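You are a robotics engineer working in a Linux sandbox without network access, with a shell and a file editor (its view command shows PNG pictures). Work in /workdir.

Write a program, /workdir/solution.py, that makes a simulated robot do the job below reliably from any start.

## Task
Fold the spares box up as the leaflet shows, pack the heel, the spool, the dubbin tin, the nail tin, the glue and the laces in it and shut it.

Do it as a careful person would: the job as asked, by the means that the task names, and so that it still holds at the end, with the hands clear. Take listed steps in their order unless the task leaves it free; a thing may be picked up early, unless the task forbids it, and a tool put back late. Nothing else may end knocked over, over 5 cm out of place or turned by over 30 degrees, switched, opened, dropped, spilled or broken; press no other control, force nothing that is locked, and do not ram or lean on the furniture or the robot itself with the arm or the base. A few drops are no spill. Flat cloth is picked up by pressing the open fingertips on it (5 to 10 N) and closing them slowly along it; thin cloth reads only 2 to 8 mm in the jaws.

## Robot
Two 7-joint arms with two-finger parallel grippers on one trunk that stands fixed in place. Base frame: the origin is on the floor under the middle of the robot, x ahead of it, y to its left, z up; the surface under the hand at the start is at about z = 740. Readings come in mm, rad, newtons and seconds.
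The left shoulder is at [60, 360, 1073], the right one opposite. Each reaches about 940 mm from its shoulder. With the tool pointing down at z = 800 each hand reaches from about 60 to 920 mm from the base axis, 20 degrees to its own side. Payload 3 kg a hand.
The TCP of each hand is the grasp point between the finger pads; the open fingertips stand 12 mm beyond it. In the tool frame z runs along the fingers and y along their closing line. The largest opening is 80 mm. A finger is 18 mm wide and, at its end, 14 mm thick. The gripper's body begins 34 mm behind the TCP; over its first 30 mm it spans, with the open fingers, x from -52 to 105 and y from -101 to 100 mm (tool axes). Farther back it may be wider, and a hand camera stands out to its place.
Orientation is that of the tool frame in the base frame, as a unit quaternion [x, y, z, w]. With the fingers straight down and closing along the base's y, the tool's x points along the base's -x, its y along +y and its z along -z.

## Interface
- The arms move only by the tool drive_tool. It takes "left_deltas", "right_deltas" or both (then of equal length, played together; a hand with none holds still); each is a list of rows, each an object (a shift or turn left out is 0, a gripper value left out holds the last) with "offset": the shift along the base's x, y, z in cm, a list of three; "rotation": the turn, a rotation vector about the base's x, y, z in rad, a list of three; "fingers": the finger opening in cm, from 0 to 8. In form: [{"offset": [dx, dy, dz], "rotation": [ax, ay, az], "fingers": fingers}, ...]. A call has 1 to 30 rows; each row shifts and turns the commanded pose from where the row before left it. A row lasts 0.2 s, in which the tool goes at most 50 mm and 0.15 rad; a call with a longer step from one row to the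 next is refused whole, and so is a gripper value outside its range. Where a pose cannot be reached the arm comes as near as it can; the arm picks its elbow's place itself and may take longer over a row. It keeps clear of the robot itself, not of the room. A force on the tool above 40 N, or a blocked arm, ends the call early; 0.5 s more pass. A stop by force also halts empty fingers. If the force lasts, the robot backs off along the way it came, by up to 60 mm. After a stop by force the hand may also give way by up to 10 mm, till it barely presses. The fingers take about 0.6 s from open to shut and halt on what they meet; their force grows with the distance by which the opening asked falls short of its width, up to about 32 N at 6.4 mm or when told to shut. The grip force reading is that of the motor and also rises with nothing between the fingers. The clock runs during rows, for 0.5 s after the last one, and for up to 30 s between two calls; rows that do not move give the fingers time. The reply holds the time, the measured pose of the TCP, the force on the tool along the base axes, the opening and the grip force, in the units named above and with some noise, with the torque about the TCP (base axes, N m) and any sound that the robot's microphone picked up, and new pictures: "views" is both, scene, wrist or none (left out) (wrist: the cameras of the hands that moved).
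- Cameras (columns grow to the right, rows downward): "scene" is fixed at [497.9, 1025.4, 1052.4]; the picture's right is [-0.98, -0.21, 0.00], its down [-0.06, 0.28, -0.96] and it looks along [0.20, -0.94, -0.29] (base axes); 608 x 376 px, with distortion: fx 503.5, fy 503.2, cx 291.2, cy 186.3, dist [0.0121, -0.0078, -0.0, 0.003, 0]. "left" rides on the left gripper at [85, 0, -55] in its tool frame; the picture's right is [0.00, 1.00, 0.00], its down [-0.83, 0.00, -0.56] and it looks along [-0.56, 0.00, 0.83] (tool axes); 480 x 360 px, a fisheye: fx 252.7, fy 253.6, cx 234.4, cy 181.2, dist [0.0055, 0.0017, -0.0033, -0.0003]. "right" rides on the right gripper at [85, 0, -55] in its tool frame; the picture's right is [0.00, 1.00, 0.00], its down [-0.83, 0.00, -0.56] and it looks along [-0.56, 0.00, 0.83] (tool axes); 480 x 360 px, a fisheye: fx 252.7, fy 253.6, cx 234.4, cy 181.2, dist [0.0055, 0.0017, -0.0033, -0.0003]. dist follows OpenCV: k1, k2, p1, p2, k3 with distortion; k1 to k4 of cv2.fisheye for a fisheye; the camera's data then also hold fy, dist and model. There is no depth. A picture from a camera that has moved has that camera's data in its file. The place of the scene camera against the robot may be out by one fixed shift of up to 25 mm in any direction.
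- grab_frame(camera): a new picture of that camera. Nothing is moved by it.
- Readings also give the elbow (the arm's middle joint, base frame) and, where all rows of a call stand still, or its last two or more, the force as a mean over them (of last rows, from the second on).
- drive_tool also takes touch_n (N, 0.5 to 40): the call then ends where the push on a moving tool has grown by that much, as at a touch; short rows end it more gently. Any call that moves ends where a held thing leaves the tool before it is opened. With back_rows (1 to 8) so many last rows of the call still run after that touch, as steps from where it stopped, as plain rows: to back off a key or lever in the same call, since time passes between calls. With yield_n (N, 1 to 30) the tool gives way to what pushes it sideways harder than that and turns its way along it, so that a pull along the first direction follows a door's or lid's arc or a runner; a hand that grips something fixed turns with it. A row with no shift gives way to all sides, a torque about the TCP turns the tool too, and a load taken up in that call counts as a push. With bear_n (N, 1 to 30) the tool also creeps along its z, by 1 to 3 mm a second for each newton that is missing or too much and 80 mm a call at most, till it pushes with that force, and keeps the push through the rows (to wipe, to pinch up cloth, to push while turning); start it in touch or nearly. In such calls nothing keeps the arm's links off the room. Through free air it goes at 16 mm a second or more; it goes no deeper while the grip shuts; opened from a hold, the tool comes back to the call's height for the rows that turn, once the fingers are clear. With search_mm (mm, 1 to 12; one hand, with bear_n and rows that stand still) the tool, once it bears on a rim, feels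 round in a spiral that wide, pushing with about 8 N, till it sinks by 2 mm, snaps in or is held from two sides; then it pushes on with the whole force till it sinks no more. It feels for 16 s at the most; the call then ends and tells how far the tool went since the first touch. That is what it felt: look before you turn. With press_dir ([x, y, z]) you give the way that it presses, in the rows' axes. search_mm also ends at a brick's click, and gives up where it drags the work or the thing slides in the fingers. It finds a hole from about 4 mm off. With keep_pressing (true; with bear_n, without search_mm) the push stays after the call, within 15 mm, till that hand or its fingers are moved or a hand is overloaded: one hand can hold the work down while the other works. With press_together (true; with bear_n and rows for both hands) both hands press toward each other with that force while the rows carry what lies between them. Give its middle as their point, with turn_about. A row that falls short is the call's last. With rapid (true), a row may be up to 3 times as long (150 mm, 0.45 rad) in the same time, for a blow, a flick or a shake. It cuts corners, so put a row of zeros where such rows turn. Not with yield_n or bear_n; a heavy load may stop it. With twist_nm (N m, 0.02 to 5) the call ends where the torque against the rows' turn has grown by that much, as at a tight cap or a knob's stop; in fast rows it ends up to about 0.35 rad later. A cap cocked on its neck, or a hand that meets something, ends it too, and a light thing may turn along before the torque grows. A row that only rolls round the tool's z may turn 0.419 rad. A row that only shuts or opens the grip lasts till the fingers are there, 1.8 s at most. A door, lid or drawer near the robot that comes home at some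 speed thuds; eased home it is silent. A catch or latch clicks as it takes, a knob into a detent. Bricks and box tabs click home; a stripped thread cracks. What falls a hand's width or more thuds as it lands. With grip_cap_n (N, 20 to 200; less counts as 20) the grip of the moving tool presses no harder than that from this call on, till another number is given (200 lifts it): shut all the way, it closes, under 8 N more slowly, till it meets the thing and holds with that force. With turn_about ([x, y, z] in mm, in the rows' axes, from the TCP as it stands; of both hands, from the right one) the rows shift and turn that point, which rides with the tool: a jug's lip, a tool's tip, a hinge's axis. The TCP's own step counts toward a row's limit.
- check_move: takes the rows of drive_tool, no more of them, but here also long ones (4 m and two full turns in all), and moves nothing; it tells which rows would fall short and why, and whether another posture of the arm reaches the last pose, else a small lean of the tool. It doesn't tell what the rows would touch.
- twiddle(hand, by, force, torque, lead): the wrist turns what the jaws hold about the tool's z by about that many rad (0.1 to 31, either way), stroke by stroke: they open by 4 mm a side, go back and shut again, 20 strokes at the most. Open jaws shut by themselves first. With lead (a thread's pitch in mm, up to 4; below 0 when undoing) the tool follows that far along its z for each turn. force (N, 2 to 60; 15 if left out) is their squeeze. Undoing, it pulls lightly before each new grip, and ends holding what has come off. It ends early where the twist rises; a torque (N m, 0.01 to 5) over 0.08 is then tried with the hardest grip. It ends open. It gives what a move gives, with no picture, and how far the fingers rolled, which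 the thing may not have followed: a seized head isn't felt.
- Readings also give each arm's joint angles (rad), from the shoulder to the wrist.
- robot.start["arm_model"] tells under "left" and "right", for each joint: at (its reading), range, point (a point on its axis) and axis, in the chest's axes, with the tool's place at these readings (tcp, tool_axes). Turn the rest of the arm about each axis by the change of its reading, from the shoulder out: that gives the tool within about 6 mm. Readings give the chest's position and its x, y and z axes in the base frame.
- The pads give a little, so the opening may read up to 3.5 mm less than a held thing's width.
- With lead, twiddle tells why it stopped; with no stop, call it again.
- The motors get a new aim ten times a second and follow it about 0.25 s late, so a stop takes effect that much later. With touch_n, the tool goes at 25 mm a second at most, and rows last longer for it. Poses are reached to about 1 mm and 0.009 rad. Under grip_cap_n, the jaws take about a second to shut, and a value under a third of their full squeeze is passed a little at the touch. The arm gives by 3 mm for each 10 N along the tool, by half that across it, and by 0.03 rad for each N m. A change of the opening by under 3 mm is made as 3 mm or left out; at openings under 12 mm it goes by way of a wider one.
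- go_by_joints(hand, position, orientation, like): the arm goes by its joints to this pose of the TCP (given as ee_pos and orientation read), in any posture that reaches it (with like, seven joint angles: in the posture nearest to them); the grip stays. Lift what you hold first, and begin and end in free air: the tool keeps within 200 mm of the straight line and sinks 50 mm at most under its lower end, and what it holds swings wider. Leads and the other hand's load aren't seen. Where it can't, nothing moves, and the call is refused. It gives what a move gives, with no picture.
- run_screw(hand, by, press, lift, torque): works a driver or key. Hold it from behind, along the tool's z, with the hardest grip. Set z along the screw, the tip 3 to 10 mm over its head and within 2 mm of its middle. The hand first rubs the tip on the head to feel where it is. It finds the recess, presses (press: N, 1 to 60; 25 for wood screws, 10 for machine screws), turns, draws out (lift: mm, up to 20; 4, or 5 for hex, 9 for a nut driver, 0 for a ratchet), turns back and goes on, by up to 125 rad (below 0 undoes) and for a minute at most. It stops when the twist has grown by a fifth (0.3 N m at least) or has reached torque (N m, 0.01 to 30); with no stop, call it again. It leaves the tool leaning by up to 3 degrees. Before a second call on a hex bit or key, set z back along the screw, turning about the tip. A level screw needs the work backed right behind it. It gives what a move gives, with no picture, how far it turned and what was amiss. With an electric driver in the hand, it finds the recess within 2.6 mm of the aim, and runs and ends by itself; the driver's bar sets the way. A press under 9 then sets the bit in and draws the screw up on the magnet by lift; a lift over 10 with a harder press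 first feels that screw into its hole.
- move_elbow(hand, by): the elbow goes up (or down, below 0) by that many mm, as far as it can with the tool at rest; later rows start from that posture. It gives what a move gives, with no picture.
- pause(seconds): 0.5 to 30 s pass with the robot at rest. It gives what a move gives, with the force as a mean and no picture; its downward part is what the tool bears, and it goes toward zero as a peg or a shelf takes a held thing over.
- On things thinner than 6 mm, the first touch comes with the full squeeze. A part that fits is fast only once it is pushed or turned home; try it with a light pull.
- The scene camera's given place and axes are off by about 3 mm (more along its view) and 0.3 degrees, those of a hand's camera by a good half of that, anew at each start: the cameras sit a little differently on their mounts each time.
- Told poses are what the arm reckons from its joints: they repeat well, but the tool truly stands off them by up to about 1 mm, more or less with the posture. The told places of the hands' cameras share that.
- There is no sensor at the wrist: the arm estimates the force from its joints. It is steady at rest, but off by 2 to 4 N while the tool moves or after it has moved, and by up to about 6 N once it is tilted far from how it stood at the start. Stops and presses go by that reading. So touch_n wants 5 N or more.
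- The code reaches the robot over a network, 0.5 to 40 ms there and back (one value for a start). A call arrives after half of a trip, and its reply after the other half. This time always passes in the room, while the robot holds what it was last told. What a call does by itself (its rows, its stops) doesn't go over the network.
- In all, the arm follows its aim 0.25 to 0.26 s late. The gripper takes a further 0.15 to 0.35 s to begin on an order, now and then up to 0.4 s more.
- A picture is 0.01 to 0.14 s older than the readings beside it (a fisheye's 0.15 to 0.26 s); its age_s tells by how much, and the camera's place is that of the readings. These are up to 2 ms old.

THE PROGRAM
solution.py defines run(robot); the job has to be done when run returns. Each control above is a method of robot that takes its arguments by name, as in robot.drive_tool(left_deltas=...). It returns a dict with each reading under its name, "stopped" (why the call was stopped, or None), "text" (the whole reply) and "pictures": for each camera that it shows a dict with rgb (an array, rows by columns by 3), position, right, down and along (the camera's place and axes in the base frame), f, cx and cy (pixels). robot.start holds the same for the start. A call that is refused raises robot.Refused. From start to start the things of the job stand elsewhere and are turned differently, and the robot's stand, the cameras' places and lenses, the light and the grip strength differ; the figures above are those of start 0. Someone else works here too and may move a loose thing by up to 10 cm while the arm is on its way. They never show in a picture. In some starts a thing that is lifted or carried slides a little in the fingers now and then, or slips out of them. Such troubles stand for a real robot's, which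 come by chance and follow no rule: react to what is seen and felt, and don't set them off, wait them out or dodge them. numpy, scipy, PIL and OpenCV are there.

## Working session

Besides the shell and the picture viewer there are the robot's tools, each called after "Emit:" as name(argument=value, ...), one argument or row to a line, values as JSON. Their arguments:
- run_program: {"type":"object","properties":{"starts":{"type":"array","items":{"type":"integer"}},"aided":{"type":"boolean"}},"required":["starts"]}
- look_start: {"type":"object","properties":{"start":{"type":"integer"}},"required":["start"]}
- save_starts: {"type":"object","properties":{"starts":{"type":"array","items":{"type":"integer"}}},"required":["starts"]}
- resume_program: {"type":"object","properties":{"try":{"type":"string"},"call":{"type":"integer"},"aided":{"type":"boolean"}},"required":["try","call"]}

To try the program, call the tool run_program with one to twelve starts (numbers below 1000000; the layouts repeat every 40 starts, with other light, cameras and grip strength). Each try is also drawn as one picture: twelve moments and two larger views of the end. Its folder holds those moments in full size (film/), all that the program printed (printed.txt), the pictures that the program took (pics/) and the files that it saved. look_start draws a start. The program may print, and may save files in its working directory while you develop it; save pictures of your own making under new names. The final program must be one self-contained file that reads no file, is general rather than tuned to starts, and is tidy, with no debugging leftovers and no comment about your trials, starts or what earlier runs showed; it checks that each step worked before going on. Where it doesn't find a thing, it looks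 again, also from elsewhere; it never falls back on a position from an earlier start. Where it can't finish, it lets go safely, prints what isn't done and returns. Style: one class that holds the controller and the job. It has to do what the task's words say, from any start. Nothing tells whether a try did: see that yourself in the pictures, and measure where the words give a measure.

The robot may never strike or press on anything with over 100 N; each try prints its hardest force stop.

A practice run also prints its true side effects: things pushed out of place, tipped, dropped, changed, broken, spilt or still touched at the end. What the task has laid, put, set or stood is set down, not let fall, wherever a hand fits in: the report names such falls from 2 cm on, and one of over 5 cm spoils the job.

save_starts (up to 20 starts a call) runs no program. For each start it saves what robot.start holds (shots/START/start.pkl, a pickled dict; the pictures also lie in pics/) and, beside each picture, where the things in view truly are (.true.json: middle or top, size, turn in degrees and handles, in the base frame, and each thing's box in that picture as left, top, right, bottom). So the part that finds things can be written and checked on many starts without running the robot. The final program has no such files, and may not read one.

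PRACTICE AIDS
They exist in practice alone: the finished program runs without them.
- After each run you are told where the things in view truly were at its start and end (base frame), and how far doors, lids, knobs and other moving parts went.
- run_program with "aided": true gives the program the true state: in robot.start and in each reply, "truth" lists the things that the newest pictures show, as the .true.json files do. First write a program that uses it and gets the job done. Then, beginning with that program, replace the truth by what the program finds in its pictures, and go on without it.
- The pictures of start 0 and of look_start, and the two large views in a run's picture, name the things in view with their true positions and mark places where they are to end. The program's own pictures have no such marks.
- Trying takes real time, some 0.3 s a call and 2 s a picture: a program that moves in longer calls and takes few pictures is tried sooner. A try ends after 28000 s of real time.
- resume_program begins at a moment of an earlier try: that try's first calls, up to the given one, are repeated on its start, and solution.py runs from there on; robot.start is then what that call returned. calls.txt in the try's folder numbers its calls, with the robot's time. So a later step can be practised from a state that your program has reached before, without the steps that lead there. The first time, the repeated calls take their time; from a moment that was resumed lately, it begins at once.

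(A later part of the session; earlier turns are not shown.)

View /workdir/v/scene.png

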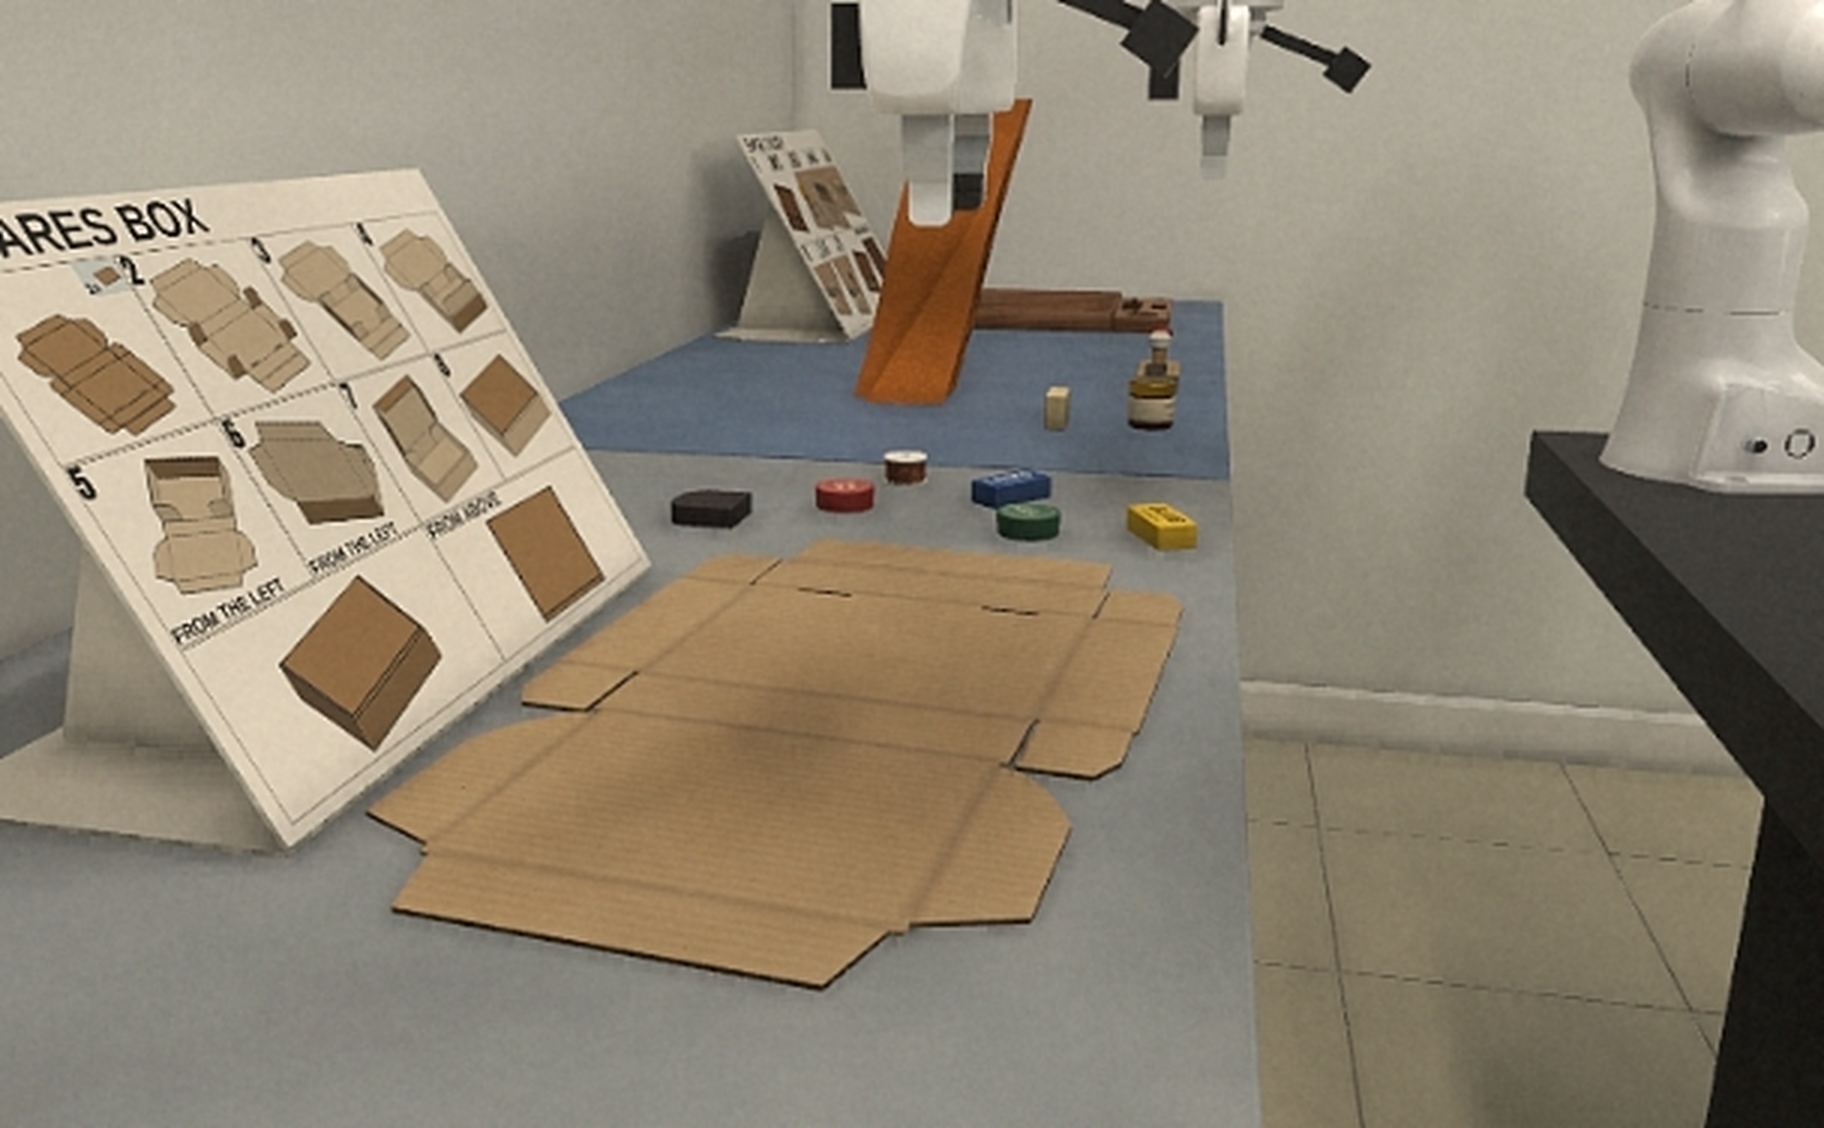

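View /workdir/v/left.png

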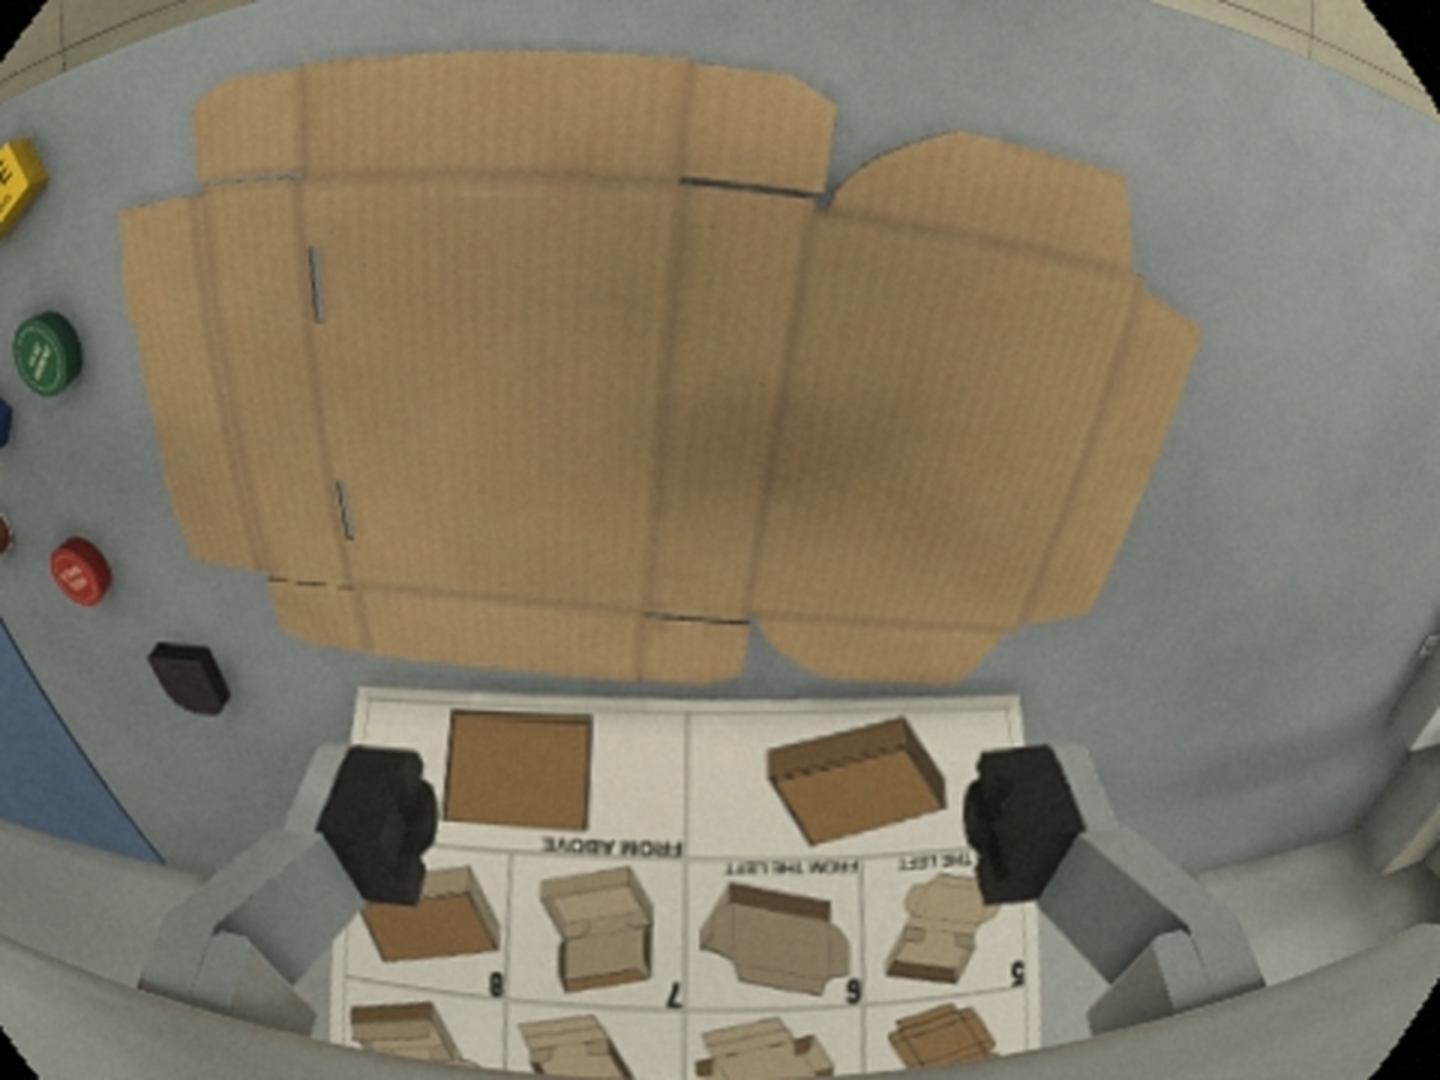

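```bash
cd /workdir; python3 -c "
import json,pickle
from PIL import Image
for s in range(40):
    T={}
    for c in ['scene','left','right']:
        for t in json.load(open(f'shots/{s}/pics/000_{c}.true.json'))['things']: T[t['name']]=t
    st=pickle.load(open(f'shots/{s}/start.pkl','rb'))
    b=T.get('spares box')
    print(s,b['centre'],b['size'],b['yaw'],T.get('spares box inside',{}).get('size'), st['left_ee_pos'],st['right_ee_pos'],st['pictures']['scene']['position'],st['chest position'])
    print('    ',[(n,T[n]['centre'],T[n]['size']) for n in T if not n.startswith('spares')])
for k in range(2):
  for c in ['scene','left']:
    ims=[Image.open(f'shots/{s}/pics/000_{c}.png') for s in range(k*20,k*20+20)]
    w,h=ims[0].size
    w,h=(456,282) if c=='scene' else (400,300)
    M=Image.new('RGB',(w*4,h*5))
    for i,im in enumerate(ims): M.paste(im.resize((w,h)),((i%4)*w,(i//4)*h))
    M.save(f'v/m_{c}{k}.png')
"
```

```text
0 [654.0, 224.0, 742.0] [223.0, 173.0, 3.0] -6.0 [196.0, 136.0] [597.6, 327.1, 1007.1] [477.9, -198.6, 1001.8] [ 497.9 1025.4 1052.4] [-0.0, -0.1, 1073.0]
     [('heel', [839.0, -29.0, 748.0], [53.0, 50.0, 16.0]), ('spool', [715.0, -176.0, 751.0], [36.0, 36.0, 22.0]), ('dubbin tin', [596.0, -39.0, 748.0], [47.0, 47.0, 17.0]), ('nail tin', [746.0, -87.0, 748.0], [47.0, 47.0, 17.0]), ('glue', [499.0, -44.0, 749.0], [60.0, 30.0, 18.0]), ('laces', [620.0, -133.0, 749.0], [60.0, 30.0, 18.0])]
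1 [683.0, 195.0, 742.0] [223.0, 173.0, 3.0] 14.0 [196.0, 136.0] [543.3, 192.8, 980.9] [504.1, -180.7, 980.1] [ 169.5  888.2 1060.7] [0.0, 0.2, 1073.0]
     [('heel', [563.0, 18.0, 751.0], [53.0, 50.0, 16.0]), ('spool', [683.0, -112.0, 751.0], [36.0, 36.0, 22.0]), ('dubbin tin', [766.0, -86.0, 748.0], [47.0, 47.0, 17.0]), ('nail tin', [847.0, -55.0, 748.0], [47.0, 47.0, 17.0]), ('glue', [577.0, -75.0, 749.0], [60.0, 30.0, 18.0]), ('laces', [782.0, -217.0, 749.0], [60.0, 30.0, 18.0])]
2 [638.0, 190.0, 741.0] [223.0, 173.0, 3.0] -3.0 [196.0, 136.0] [564.5, 261.7, 1028.1] [558.3, -264.9, 1008.6] [   2.5  739.6 1212.4] [0.0, 0.2, 1073.1]
     [('heel', [700.0, -196.0, 748.0], [53.0, 50.0, 16.0]), ('spool', [783.0, -52.0, 751.0], [36.0, 36.0, 22.0]), ('dubbin tin', [645.0, -68.0, 748.0], [47.0, 47.0, 17.0]), ('nail tin', [513.0, -176.0, 748.0], [47.0, 47.0, 17.0]), ('glue', [781.0, -219.0, 749.0], [60.0, 30.0, 18.0]), ('laces', [599.0, -238.0, 749.0], [60.0, 30.0, 18.0])]
3 [567.0, 226.0, 741.0] [223.0, 173.0, 3.0] 7.0 [196.0, 136.0] [605.8, 237.4, 975.8] [553.5, -220.0, 1052.2] [ 432.8 1037.4 1204. ] [0.0, 0.2, 1072.9]
     [('heel', [783.0, 63.0, 748.0], [53.0, 50.0, 16.0]), ('spool', [739.0, -63.0, 751.0], [36.0, 36.0, 22.0]), ('dubbin tin', [639.0, -74.0, 748.0], [47.0, 47.0, 17.0]), ('nail tin', [480.0, -199.0, 748.0], [47.0, 47.0, 17.0]), ('glue', [480.0, -90.0, 749.0], [60.0, 30.0, 18.0]), ('laces', [549.0, -46.0, 749.0], [60.0, 30.0, 18.0])]
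4 [564.0, 179.0, 741.0] [223.0, 173.0, 3.0] 9.0 [196.0, 136.0] [503.0, 142.1, 1044.2] [618.5, -253.8, 994.1] [  76.4  919.  1196. ] [0.0, 0.1, 1072.9]
     [('heel', [487.0, -167.0, 748.0], [53.0, 50.0, 16.0]), ('spool', [677.0, -215.0, 751.0], [36.0, 36.0, 22.0]), ('dubbin tin', [447.0, -85.0, 748.0], [47.0, 47.0, 17.0]), ('nail tin', [379.0, -232.0, 748.0], [47.0, 47.0, 17.0]), ('glue', [749.0, -126.0, 749.0], [60.0, 30.0, 18.0]), ('laces', [587.0, -152.0, 749.0], [60.0, 30.0, 18.0])]
5 [629.0, 131.0, 741.0] [223.0, 173.0, 3.0] -20.0 [196.0, 136.0] [667.9, 152.1, 1073.5] [506.6, -336.1, 987.8] [ 145.7 1143.9 1399. ] [-0.0, 0.0, 1073.1]
     [('heel', [504.0, -135.0, 748.0], [53.0, 50.0, 16.0]), ('spool', [809.0, -86.0, 751.0], [36.0, 36.0, 22.0]), ('dubbin tin', [524.0, -282.0, 748.0], [47.0, 47.0, 17.0]), ('nail tin', [715.0, -109.0, 748.0], [47.0, 47.0, 17.0]), ('glue', [871.0, -220.0, 749.0], [60.0, 30.0, 18.0]), ('laces', [688.0, -221.0, 749.0], [60.0, 30.0, 18.0]), ('cream jar', [522.0, -547.0, 763.0], [44.0, 44.0, 46.0]), ('suede eraser', [612.0, -532.0, 757.0], [48.0, 20.0, 34.0])]
6 [614.0, 285.0, 741.0] [223.0, 173.0, 3.0] 8.0 [196.0, 136.0] [627.6, 292.6, 1068.2] [517.4, -173.2, 1055.1] [ 135.3  985.9 1044.2] [0.0, 0.1, 1073.0]
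     [('heel', [842.0, 13.0, 748.0], [53.0, 50.0, 16.0]), ('spool', [502.0, -22.0, 751.0], [36.0, 36.0, 22.0]), ('dubbin tin', [499.0, -102.0, 748.0], [47.0, 47.0, 17.0]), ('nail tin', [645.0, -179.0, 748.0], [47.0, 47.0, 17.0]), ('glue', [594.0, -36.0, 749.0], [60.0, 30.0, 18.0]), ('laces', [765.0, 13.0, 749.0], [60.0, 30.0, 18.0])]
7 [684.0, 288.0, 741.0] [223.0, 173.0, 3.0] -8.0 [196.0, 136.0] [530.1, 253.7, 1029.9] [556.7, -266.3, 1071.6] [ 262.6  955.8 1241. ] [0.1, -0.0, 1073.0]
     [('heel', [645.0, -25.0, 748.0], [53.0, 50.0, 16.0]), ('spool', [859.0, -111.0, 751.0], [36.0, 36.0, 22.0]), ('dubbin tin', [663.0, -195.0, 748.0], [47.0, 47.0, 17.0]), ('nail tin', [733.0, -19.0, 748.0], [47.0, 47.0, 17.0]), ('glue', [559.0, -149.0, 749.0], [60.0, 30.0, 18.0]), ('laces', [762.0, -107.0, 749.0], [60.0, 30.0, 18.0]), ('suede eraser', [612.0, -482.0, 757.0], [48.0, 20.0, 34.0])]
8 [594.0, 320.0, 741.0] [223.0, 173.0, 3.0] 35.0 [196.0, 136.0] [511.5, 252.7, 994.3] [533.0, -92.0, 1047.4] [ 219.3 1103.  1061.1] [0.2, 0.1, 1073.0]
     [('heel', [606.0, -110.0, 748.0], [53.0, 50.0, 16.0]), ('spool', [607.0, -15.0, 751.0], [36.0, 36.0, 22.0]), ('dubbin tin', [521.0, -42.0, 748.0], [47.0, 47.0, 17.0]), ('nail tin', [779.0, -181.0, 748.0], [47.0, 47.0, 17.0]), ('glue', [454.0, 68.0, 749.0], [60.0, 30.0, 18.0]), ('laces', [573.0, 60.0, 749.0], [60.0, 30.0, 18.0])]
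9 [539.0, 170.0, 741.0] [223.0, 173.0, 3.0] -9.0 [196.0, 136.0] [625.0, 261.1, 1004.2] [536.0, -335.0, 1048.9] [ 466.3 -771.6 1102.5] [0.3, -0.1, 1073.0]
     [('heel', [800.0, -127.0, 748.0], [53.0, 50.0, 16.0]), ('spool', [637.0, -143.0, 751.0], [36.0, 36.0, 22.0]), ('dubbin tin', [413.0, -185.0, 748.0], [47.0, 47.0, 17.0]), ('nail tin', [713.0, -288.0, 748.0], [47.0, 47.0, 17.0]), ('glue', [528.0, -90.0, 749.0], [60.0, 30.0, 18.0]), ('laces', [732.0, -71.0, 749.0], [60.0, 30.0, 18.0])]
10 [665.0, 183.0, 741.0] [223.0, 173.0, 3.0] -12.0 [196.0, 136.0] [601.8, 299.5, 974.8] [579.1, -287.1, 979.4] [ 144.6  847.9 1169.3] [-0.0, -0.0, 1073.0]
     [('heel', [859.0, -88.0, 748.0], [53.0, 50.0, 16.0]), ('spool', [670.0, -173.0, 751.0], [36.0, 36.0, 22.0]), ('dubbin tin', [484.0, 56.0, 750.0], [47.0, 47.0, 17.0]), ('nail tin', [504.0, -50.0, 748.0], [47.0, 47.0, 17.0]), ('glue', [588.0, -130.0, 749.0], [60.0, 30.0, 18.0]), ('laces', [690.0, 10.0, 752.0], [60.0, 30.0, 18.0]), ('suede eraser', [612.0, -432.0, 757.0], [48.0, 20.0, 34.0]), ('cream jar', [522.0, -447.0, 763.0], [44.0, 44.0, 46.0])]
11 [550.0, 210.0, 741.0] [223.0, 173.0, 3.0] 6.0 [196.0, 136.0] [491.7, 232.5, 1007.5] [565.6, -232.1, 1004.7] [ 155.4  903.2 1246.8] [-0.3, -0.0, 1072.9]
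     [('heel', [811.0, -89.0, 748.0], [53.0, 50.0, 16.0]), ('spool', [622.0, -48.0, 751.0], [36.0, 36.0, 22.0]), ('dubbin tin', [458.0, 23.0, 751.0], [47.0, 47.0, 17.0]), ('nail tin', [711.0, -225.0, 748.0], [47.0, 47.0, 17.0]), ('glue', [576.0, -164.0, 749.0], [60.0, 30.0, 18.0]), ('laces', [480.0, -185.0, 749.0], [60.0, 30.0, 18.0])]
12 [694.0, 210.0, 741.0] [223.0, 173.0, 3.0] 8.0 [196.0, 136.0] [649.4, 195.7, 1058.7] [592.5, -262.7, 982.2] [ 119.7  830.6 1096. ] [0.0, -0.0, 1073.0]
     [('heel', [841.0, -68.0, 748.0], [53.0, 50.0, 16.0]), ('spool', [735.0, -196.0, 751.0], [36.0, 36.0, 22.0]), ('dubbin tin', [618.0, -73.0, 748.0], [47.0, 47.0, 17.0]), ('nail tin', [741.0, -83.0, 748.0], [47.0, 47.0, 17.0]), ('glue', [552.0, -103.0, 749.0], [60.0, 30.0, 18.0]), ('laces', [884.0, -215.0, 749.0], [60.0, 30.0, 18.0]), ('suede eraser', [662.0, -532.0, 757.0], [48.0, 20.0, 34.0]), ('cream jar', [572.0, -547.0, 763.0], [44.0, 44.0, 46.0])]
13 [622.0, 129.0, 741.0] [223.0, 173.0, 3.0] -13.0 [196.0, 136.0] [546.9, 183.1, 1072.2] [501.6, -273.0, 1075.3] [  76.1 -598.5 1155.9] [0.0, 0.1, 1073.1]
     [('heel', [799.0, -104.0, 748.0], [53.0, 50.0, 16.0]), ('spool', [820.0, -190.0, 751.0], [36.0, 36.0, 22.0]), ('dubbin tin', [732.0, -271.0, 748.0], [47.0, 47.0, 17.0]), ('nail tin', [523.0, -144.0, 748.0], [47.0, 47.0, 17.0]), ('glue', [687.0, -142.0, 749.0], [60.0, 30.0, 18.0]), ('laces', [553.0, -284.0, 749.0], [60.0, 30.0, 18.0])]
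14 [535.0, 218.0, 742.0] [223.0, 173.0, 3.0] 18.0 [196.0, 136.0] [499.0, 226.8, 1049.7] [620.7, -222.5, 1056.9] [ 283.5 -657.2 1230.3] [0.1, 0.0, 1073.0]
     [('heel', [721.0, -3.0, 748.0], [53.0, 50.0, 16.0]), ('spool', [620.0, -23.0, 751.0], [36.0, 36.0, 22.0]), ('dubbin tin', [505.0, -100.0, 748.0], [47.0, 47.0, 17.0]), ('nail tin', [740.0, -171.0, 748.0], [47.0, 47.0, 17.0]), ('glue', [467.0, -200.0, 749.0], [60.0, 30.0, 18.0]), ('laces', [411.0, -52.0, 749.0], [60.0, 30.0, 18.0])]
15 [613.0, 236.0, 741.0] [223.0, 173.0, 3.0] 6.0 [196.0, 136.0] [570.6, 209.6, 1014.5] [586.5, -268.2, 1043.3] [ 113.  -613.3 1045.1] [0.0, 0.0, 1073.0]
     [('heel', [831.0, -115.0, 748.0], [53.0, 50.0, 16.0]), ('spool', [719.0, -156.0, 751.0], [36.0, 36.0, 22.0]), ('dubbin tin', [546.0, -138.0, 748.0], [47.0, 47.0, 17.0]), ('nail tin', [730.0, -275.0, 748.0], [47.0, 47.0, 17.0]), ('glue', [577.0, -44.0, 749.0], [60.0, 30.0, 18.0]), ('laces', [622.0, -121.0, 749.0], [60.0, 30.0, 18.0])]
16 [568.0, 99.0, 741.0] [223.0, 173.0, 3.0] 14.0 [196.0, 136.0] [647.5, 160.1, 997.7] [556.4, -261.7, 1017.1] [ 208.2  916.6 1108.1] [-0.1, -0.0, 1072.9]
     [('heel', [862.0, -229.0, 748.0], [53.0, 50.0, 16.0]), ('spool', [446.0, -125.0, 751.0], [36.0, 36.0, 22.0]), ('dubbin tin', [715.0, -196.0, 748.0], [47.0, 47.0, 17.0]), ('nail tin', [674.0, -278.0, 748.0], [47.0, 47.0, 17.0]), ('glue', [783.0, -49.0, 749.0], [60.0, 30.0, 18.0]), ('laces', [523.0, -190.0, 749.0], [60.0, 30.0, 18.0]), ('leaflet', [927.0, 195.0, 873.0], [420.0, 193.0, 265.0])]
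17 [630.0, 200.0, 741.0] [223.0, 173.0, 3.0] -3.0 [196.0, 136.0] [637.3, 175.6, 1078.2] [480.0, -279.6, 1004.5] [  11.3  733.8 1116.4] [0.2, -0.0, 1072.9]
     [('heel', [695.0, -118.0, 748.0], [53.0, 50.0, 16.0]), ('spool', [705.0, -187.0, 751.0], [36.0, 36.0, 22.0]), ('dubbin tin', [558.0, -51.0, 748.0], [47.0, 47.0, 17.0]), ('nail tin', [813.0, 12.0, 748.0], [47.0, 47.0, 17.0]), ('glue', [899.0, -162.0, 749.0], [60.0, 30.0, 18.0]), ('laces', [597.0, -151.0, 749.0], [60.0, 30.0, 18.0]), ('cream jar', [572.0, -547.0, 763.0], [44.0, 44.0, 46.0])]
18 [613.0, 248.0, 742.0] [223.0, 173.0, 3.0] 20.0 [196.0, 136.0] [618.2, 243.1, 987.4] [641.9, -203.9, 993.0] [ 200.9  992.3 1119.4] [0.1, -0.2, 1072.9]
     [('heel', [822.0, -247.0, 748.0], [53.0, 50.0, 16.0]), ('spool', [780.0, 35.0, 751.0], [36.0, 36.0, 22.0]), ('dubbin tin', [697.0, -95.0, 748.0], [47.0, 47.0, 17.0]), ('nail tin', [614.0, -202.0, 748.0], [47.0, 47.0, 17.0]), ('glue', [522.0, -22.0, 749.0], [60.0, 30.0, 18.0]), ('laces', [611.0, -105.0, 749.0], [60.0, 30.0, 18.0])]
19 [543.0, 214.0, 741.0] [223.0, 173.0, 3.0] 27.0 [196.0, 136.0] [562.0, 258.8, 1040.9] [582.0, -318.9, 1014.9] [ 264.3  968.3 1250.8] [0.1, -0.0, 1072.8]
     [('heel', [710.0, -126.0, 748.0], [53.0, 50.0, 16.0]), ('spool', [746.0, -213.0, 751.0], [36.0, 36.0, 22.0]), ('dubbin tin', [587.0, -53.0, 748.0], [47.0, 47.0, 17.0]), ('nail tin', [412.0, -131.0, 748.0], [47.0, 47.0, 17.0]), ('glue', [845.0, -114.0, 749.0], [60.0, 30.0, 18.0]), ('laces', [526.0, -195.0, 749.0], [60.0, 30.0, 18.0]), ('suede eraser', [512.0, -532.0, 757.0], [48.0, 20.0, 34.0])]
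20 [645.0, 107.0, 741.0] [223.0, 173.0, 3.0] -8.0 [196.0, 136.0] [656.2, 136.8, 1080.9] [494.9, -294.2, 973.5] [ 459.8  970.1 1121.4] [-0.1, 0.1, 1073.0]
     [('heel', [835.0, -292.0, 748.0], [53.0, 50.0, 16.0]), ('spool', [630.0, -179.0, 751.0], [36.0, 36.0, 22.0]), ('dubbin tin', [699.0, -207.0, 748.0], [47.0, 47.0, 17.0]), ('nail tin', [899.0, -376.0, 748.0], [47.0, 47.0, 17.0]), ('glue', [671.0, -334.0, 749.0], [60.0, 30.0, 18.0]), ('laces', [574.0, -322.0, 749.0], [60.0, 30.0, 18.0])]
21 [633.0, 287.0, 742.0] [223.0, 173.0, 3.0] -7.0 [196.0, 136.0] [603.4, 353.4, 1063.6] [579.3, -158.9, 1015.6] [ 400.6 -633.7 1261.4] [-0.0, -0.1, 1072.9]
     [('heel', [773.0, 31.0, 748.0], [53.0, 50.0, 16.0]), ('spool', [495.0, 35.0, 751.0], [36.0, 36.0, 22.0]), ('dubbin tin', [855.0, -142.0, 748.0], [47.0, 47.0, 17.0]), ('nail tin', [698.0, -182.0, 748.0], [47.0, 47.0, 17.0]), ('glue', [544.0, -66.0, 749.0], [60.0, 30.0, 18.0]), ('laces', [641.0, -57.0, 749.0], [60.0, 30.0, 18.0])]
22 [475.0, 246.0, 742.0] [223.0, 173.0, 3.0] 11.0 [196.0, 136.0] [612.4, 306.7, 1077.2] [587.9, -196.8, 997.1] [  78.2 1037.6 1195.9] [-0.0, 0.0, 1073.1]
     [('heel', [649.0, -127.0, 748.0], [53.0, 50.0, 16.0]), ('spool', [513.0, -196.0, 751.0], [36.0, 36.0, 22.0]), ('dubbin tin', [330.0, -14.0, 748.0], [47.0, 47.0, 17.0]), ('nail tin', [371.0, -203.0, 748.0], [47.0, 47.0, 17.0]), ('glue', [527.0, -20.0, 749.0], [60.0, 30.0, 18.0]), ('laces', [678.0, -233.0, 749.0], [60.0, 30.0, 18.0]), ('leaflet', [778.0, 244.0, 873.0], [420.0, 193.0, 265.0])]
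23 [653.0, 227.0, 741.0] [223.0, 173.0, 3.0] -13.0 [196.0, 136.0] [507.3, 203.9, 990.7] [555.7, -174.3, 990.2] [ 309.5  925.7 1254.1] [-0.2, -0.0, 1072.8]
     [('heel', [831.0, 53.0, 748.0], [53.0, 50.0, 16.0]), ('spool', [687.0, -47.0, 751.0], [36.0, 36.0, 22.0]), ('dubbin tin', [567.0, -162.0, 748.0], [47.0, 47.0, 17.0]), ('nail tin', [870.0, -120.0, 748.0], [47.0, 47.0, 17.0]), ('glue', [595.0, 29.0, 751.0], [60.0, 30.0, 18.0]), ('laces', [693.0, -106.0, 749.0], [60.0, 30.0, 18.0]), ('suede eraser', [612.0, -432.0, 757.0], [48.0, 20.0, 34.0])]
24 [652.0, 199.0, 741.0] [223.0, 173.0, 3.0] -18.0 [196.0, 136.0] [546.1, 264.5, 1033.7] [472.3, -264.6, 980.9] [ 463.4  968.  1254.5] [0.0, 0.1, 1073.1]
     [('heel', [858.0, -163.0, 748.0], [53.0, 50.0, 16.0]), ('spool', [729.0, -206.0, 751.0], [36.0, 36.0, 22.0]), ('dubbin tin', [604.0, -74.0, 748.0], [47.0, 47.0, 17.0]), ('nail tin', [854.0, -249.0, 748.0], [47.0, 47.0, 17.0]), ('glue', [710.0, -101.0, 749.0], [60.0, 30.0, 18.0]), ('laces', [820.0, 14.0, 749.0], [60.0, 30.0, 18.0])]
25 [547.0, 175.0, 741.0] [223.0, 173.0, 3.0] 4.0 [196.0, 136.0] [648.6, 135.8, 972.3] [588.5, -286.5, 1055.2] [ 296.2 1006.4 1106.2] [0.0, -0.1, 1073.0]
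     [('heel', [661.0, -84.0, 748.0], [53.0, 50.0, 16.0]), ('spool', [450.0, -274.0, 751.0], [36.0, 36.0, 22.0]), ('dubbin tin', [614.0, -225.0, 748.0], [47.0, 47.0, 17.0]), ('nail tin', [803.0, -208.0, 748.0], [47.0, 47.0, 17.0]), ('glue', [492.0, -135.0, 749.0], [60.0, 30.0, 18.0]), ('laces', [698.0, -216.0, 749.0], [60.0, 30.0, 18.0]), ('leaflet', [904.0, 130.0, 873.0], [420.0, 193.0, 265.0])]
26 [590.0, 222.0, 741.0] [223.0, 173.0, 3.0] 25.0 [196.0, 136.0] [566.1, 256.0, 1020.4] [613.6, -165.6, 1040.0] [  96.5  902.6 1192.4] [0.0, -0.1, 1072.9]
     [('heel', [816.0, -10.0, 748.0], [53.0, 50.0, 16.0]), ('spool', [556.0, -157.0, 751.0], [36.0, 36.0, 22.0]), ('dubbin tin', [577.0, -54.0, 748.0], [47.0, 47.0, 17.0]), ('nail tin', [735.0, -14.0, 748.0], [47.0, 47.0, 17.0]), ('glue', [693.0, -164.0, 749.0], [60.0, 30.0, 18.0]), ('laces', [468.0, -58.0, 749.0], [60.0, 30.0, 18.0])]
27 [529.0, 229.0, 742.0] [223.0, 173.0, 3.0] -5.0 [196.0, 136.0] [559.5, 216.3, 1018.1] [541.0, -289.7, 977.1] [   6.7  835.9 1155.5] [0.1, -0.1, 1073.2]
     [('heel', [652.0, -299.0, 748.0], [53.0, 50.0, 16.0]), ('spool', [466.0, -178.0, 751.0], [36.0, 36.0, 22.0]), ('dubbin tin', [641.0, -100.0, 748.0], [47.0, 47.0, 17.0]), ('nail tin', [497.0, -57.0, 748.0], [47.0, 47.0, 17.0]), ('glue', [443.0, -266.0, 749.0], [60.0, 30.0, 18.0]), ('laces', [849.0, -151.0, 749.0], [60.0, 30.0, 18.0])]
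28 [589.0, 115.0, 741.0] [223.0, 173.0, 3.0] -1.0 [196.0, 136.0] [628.8, 115.6, 994.8] [435.5, -333.5, 1051.4] [  -4.5 1154.  1081.7] [0.1, 0.0, 1073.1]
     [('heel', [573.0, -177.0, 748.0], [53.0, 50.0, 16.0]), ('spool', [461.0, -260.0, 751.0], [36.0, 36.0, 22.0]), ('dubbin tin', [564.0, -259.0, 748.0], [47.0, 47.0, 17.0]), ('nail tin', [549.0, -51.0, 751.0], [47.0, 47.0, 17.0]), ('glue', [664.0, -266.0, 749.0], [60.0, 30.0, 18.0]), ('laces', [457.0, -124.0, 749.0], [60.0, 30.0, 18.0])]
29 [565.0, 246.0, 742.0] [223.0, 173.0, 3.0] -28.0 [196.0, 136.0] [496.9, 259.1, 1023.3] [669.2, -187.8, 1025.5] [  92.6  862.8 1168.5] [0.1, -0.0, 1072.8]
     [('heel', [739.0, -12.0, 748.0], [53.0, 50.0, 16.0]), ('spool', [660.0, -96.0, 751.0], [36.0, 36.0, 22.0]), ('dubbin tin', [598.0, -27.0, 748.0], [47.0, 47.0, 17.0]), ('nail tin', [650.0, -220.0, 748.0], [47.0, 47.0, 17.0]), ('glue', [451.0, -37.0, 749.0], [60.0, 30.0, 18.0]), ('laces', [823.0, -146.0, 749.0], [60.0, 30.0, 18.0])]
30 [512.0, 126.0, 741.0] [223.0, 173.0, 3.0] 11.0 [196.0, 136.0] [550.4, 149.7, 983.1] [583.0, -356.6, 1066.2] [-102.5 1126.8 1174.3] [0.1, -0.0, 1072.9]
     [('heel', [706.0, -129.0, 748.0], [53.0, 50.0, 16.0]), ('spool', [673.0, -286.0, 751.0], [36.0, 36.0, 22.0]), ('dubbin tin', [553.0, -304.0, 748.0], [47.0, 47.0, 17.0]), ('nail tin', [582.0, -145.0, 748.0], [47.0, 47.0, 17.0]), ('glue', [404.0, -170.0, 749.0], [60.0, 30.0, 18.0]), ('laces', [547.0, -221.0, 749.0], [60.0, 30.0, 18.0])]
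31 [592.0, 272.0, 741.0] [223.0, 173.0, 3.0] -1.0 [196.0, 136.0] [516.9, 234.7, 984.3] [609.9, -287.9, 1058.8] [  13.  -929.6 1115.3] [-0.1, 0.0, 1073.1]
     [('heel', [860.0, -107.0, 748.0], [53.0, 50.0, 16.0]), ('spool', [675.0, -17.0, 751.0], [36.0, 36.0, 22.0]), ('dubbin tin', [800.0, -211.0, 748.0], [47.0, 47.0, 17.0]), ('nail tin', [568.0, -216.0, 748.0], [47.0, 47.0, 17.0]), ('glue', [562.0, 22.0, 749.0], [60.0, 30.0, 18.0]), ('laces', [629.0, -137.0, 749.0], [60.0, 30.0, 18.0])]
32 [637.0, 309.0, 742.0] [223.0, 173.0, 3.0] -23.0 [196.0, 136.0] [600.8, 309.8, 1010.2] [640.6, -223.1, 983.5] [ 454.5 1090.5 1192.6] [-0.3, -0.1, 1073.0]
     [('heel', [692.0, -114.0, 748.0], [53.0, 50.0, 16.0]), ('spool', [752.0, 38.0, 751.0], [36.0, 36.0, 22.0]), ('dubbin tin', [732.0, -202.0, 748.0], [47.0, 47.0, 17.0]), ('nail tin', [530.0, 46.0, 748.0], [47.0, 47.0, 17.0]), ('glue', [793.0, -74.0, 749.0], [60.0, 30.0, 18.0]), ('laces', [573.0, -47.0, 749.0], [60.0, 30.0, 18.0])]
33 [515.0, 254.0, 741.0] [223.0, 173.0, 3.0] 22.0 [196.0, 136.0] [463.1, 268.8, 1079.3] [541.8, -173.2, 974.7] [ 461.7 1102.2 1050.5] [0.0, 0.1, 1073.0]
     [('heel', [732.0, -119.0, 748.0], [53.0, 50.0, 16.0]), ('spool', [410.0, -225.0, 751.0], [36.0, 36.0, 22.0]), ('dubbin tin', [408.0, -36.0, 748.0], [47.0, 47.0, 17.0]), ('nail tin', [552.0, -18.0, 748.0], [47.0, 47.0, 17.0]), ('glue', [597.0, -96.0, 749.0], [60.0, 30.0, 18.0]), ('laces', [488.0, -142.0, 749.0], [60.0, 30.0, 18.0]), ('suede eraser', [512.0, -482.0, 757.0], [48.0, 20.0, 34.0])]
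34 [494.0, 253.0, 741.0] [223.0, 173.0, 3.0] 28.0 [196.0, 136.0] [622.5, 282.3, 1038.1] [553.6, -179.3, 1025.0] [-183.2 1207.  1341.9] [0.0, 0.1, 1073.0]
     [('heel', [468.0, -144.0, 748.0], [53.0, 50.0, 16.0]), ('spool', [606.0, 24.0, 751.0], [36.0, 36.0, 22.0]), ('dubbin tin', [572.0, -81.0, 748.0], [47.0, 47.0, 17.0]), ('nail tin', [701.0, -231.0, 748.0], [47.0, 47.0, 17.0]), ('glue', [409.0, -20.0, 749.0], [60.0, 30.0, 18.0]), ('laces', [745.0, -75.0, 749.0], [60.0, 30.0, 18.0]), ('leaflet', [850.0, 234.0, 873.0], [420.0, 193.0, 265.0])]
35 [679.0, 185.0, 742.0] [223.0, 173.0, 3.0] 39.0 [196.0, 136.0] [629.2, 190.9, 1023.1] [496.1, -351.3, 1048.3] [-140.7 1091.6 1223.9] [0.1, -0.1, 1073.0]
     [('heel', [659.0, -79.0, 748.0], [53.0, 50.0, 16.0]), ('spool', [717.0, -294.0, 751.0], [36.0, 36.0, 22.0]), ('dubbin tin', [684.0, -164.0, 748.0], [47.0, 47.0, 17.0]), ('nail tin', [838.0, -142.0, 748.0], [47.0, 47.0, 17.0]), ('glue', [917.0, -197.0, 749.0], [60.0, 30.0, 18.0]), ('laces', [601.0, -206.0, 749.0], [60.0, 30.0, 18.0])]
36 [647.0, 155.0, 741.0] [223.0, 173.0, 3.0] -11.0 [196.0, 136.0] [561.9, 147.4, 978.5] [509.5, -338.8, 991.4] [ 337.8  911.7 1187.4] [-0.1, -0.0, 1072.9]
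     [('heel', [738.0, -106.0, 748.0], [53.0, 50.0, 16.0]), ('spool', [548.0, -287.0, 751.0], [36.0, 36.0, 22.0]), ('dubbin tin', [812.0, -238.0, 748.0], [47.0, 47.0, 17.0]), ('nail tin', [634.0, -213.0, 748.0], [47.0, 47.0, 17.0]), ('glue', [733.0, -324.0, 749.0], [60.0, 30.0, 18.0]), ('laces', [588.0, -102.0, 749.0], [60.0, 30.0, 18.0])]
37 [570.0, 224.0, 742.0] [223.0, 173.0, 3.0] 17.0 [196.0, 136.0] [597.2, 235.8, 988.3] [619.0, -221.3, 1034.8] [-246.5 1061.3 1238.1] [0.1, -0.0, 1072.9]
     [('heel', [639.0, 49.0, 751.0], [53.0, 50.0, 16.0]), ('spool', [563.0, 36.0, 754.0], [36.0, 36.0, 22.0]), ('dubbin tin', [759.0, -74.0, 748.0], [47.0, 47.0, 17.0]), ('nail tin', [886.0, -53.0, 748.0], [47.0, 47.0, 17.0]), ('glue', [700.0, -139.0, 749.0], [60.0, 30.0, 18.0]), ('laces', [545.0, -53.0, 749.0], [60.0, 30.0, 18.0])]
38 [507.0, 212.0, 741.0] [223.0, 173.0, 3.0] 1.0 [196.0, 136.0] [504.7, 160.9, 1059.2] [599.0, -299.1, 1079.3] [ 328.3  993.  1097.7] [0.0, 0.1, 1073.0]
     [('heel', [467.0, -140.0, 748.0], [53.0, 50.0, 16.0]), ('spool', [611.0, -97.0, 751.0], [36.0, 36.0, 22.0]), ('dubbin tin', [479.0, -48.0, 748.0], [47.0, 47.0, 17.0]), ('nail tin', [785.0, -158.0, 748.0], [47.0, 47.0, 17.0]), ('glue', [400.0, -223.0, 749.0], [60.0, 30.0, 18.0]), ('laces', [494.0, -232.0, 749.0], [60.0, 30.0, 18.0])]
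39 [605.0, 193.0, 741.0] [223.0, 173.0, 3.0] 0.0 [196.0, 136.0] [665.7, 211.8, 986.6] [604.5, -303.0, 995.6] [ 380.3 1018.9 1074.2] [-0.1, -0.1, 1073.1]
     [('heel', [717.0, -171.0, 748.0], [53.0, 50.0, 16.0]), ('spool', [716.0, -68.0, 751.0], [36.0, 36.0, 22.0]), ('dubbin tin', [438.0, 26.0, 748.0], [47.0, 47.0, 17.0]), ('nail tin', [527.0, -93.0, 748.0], [47.0, 47.0, 17.0]), ('glue', [525.0, 52.0, 752.0], [60.0, 30.0, 18.0]), ('laces', [459.0, -163.0, 749.0], [60.0, 30.0, 18.0]), ('suede eraser', [562.0, -432.0, 757.0], [48.0, 20.0, 34.0]), ('cream jar', [472.0, -447.0, 763.0], [44.0, 44.0, 46.0])]
```

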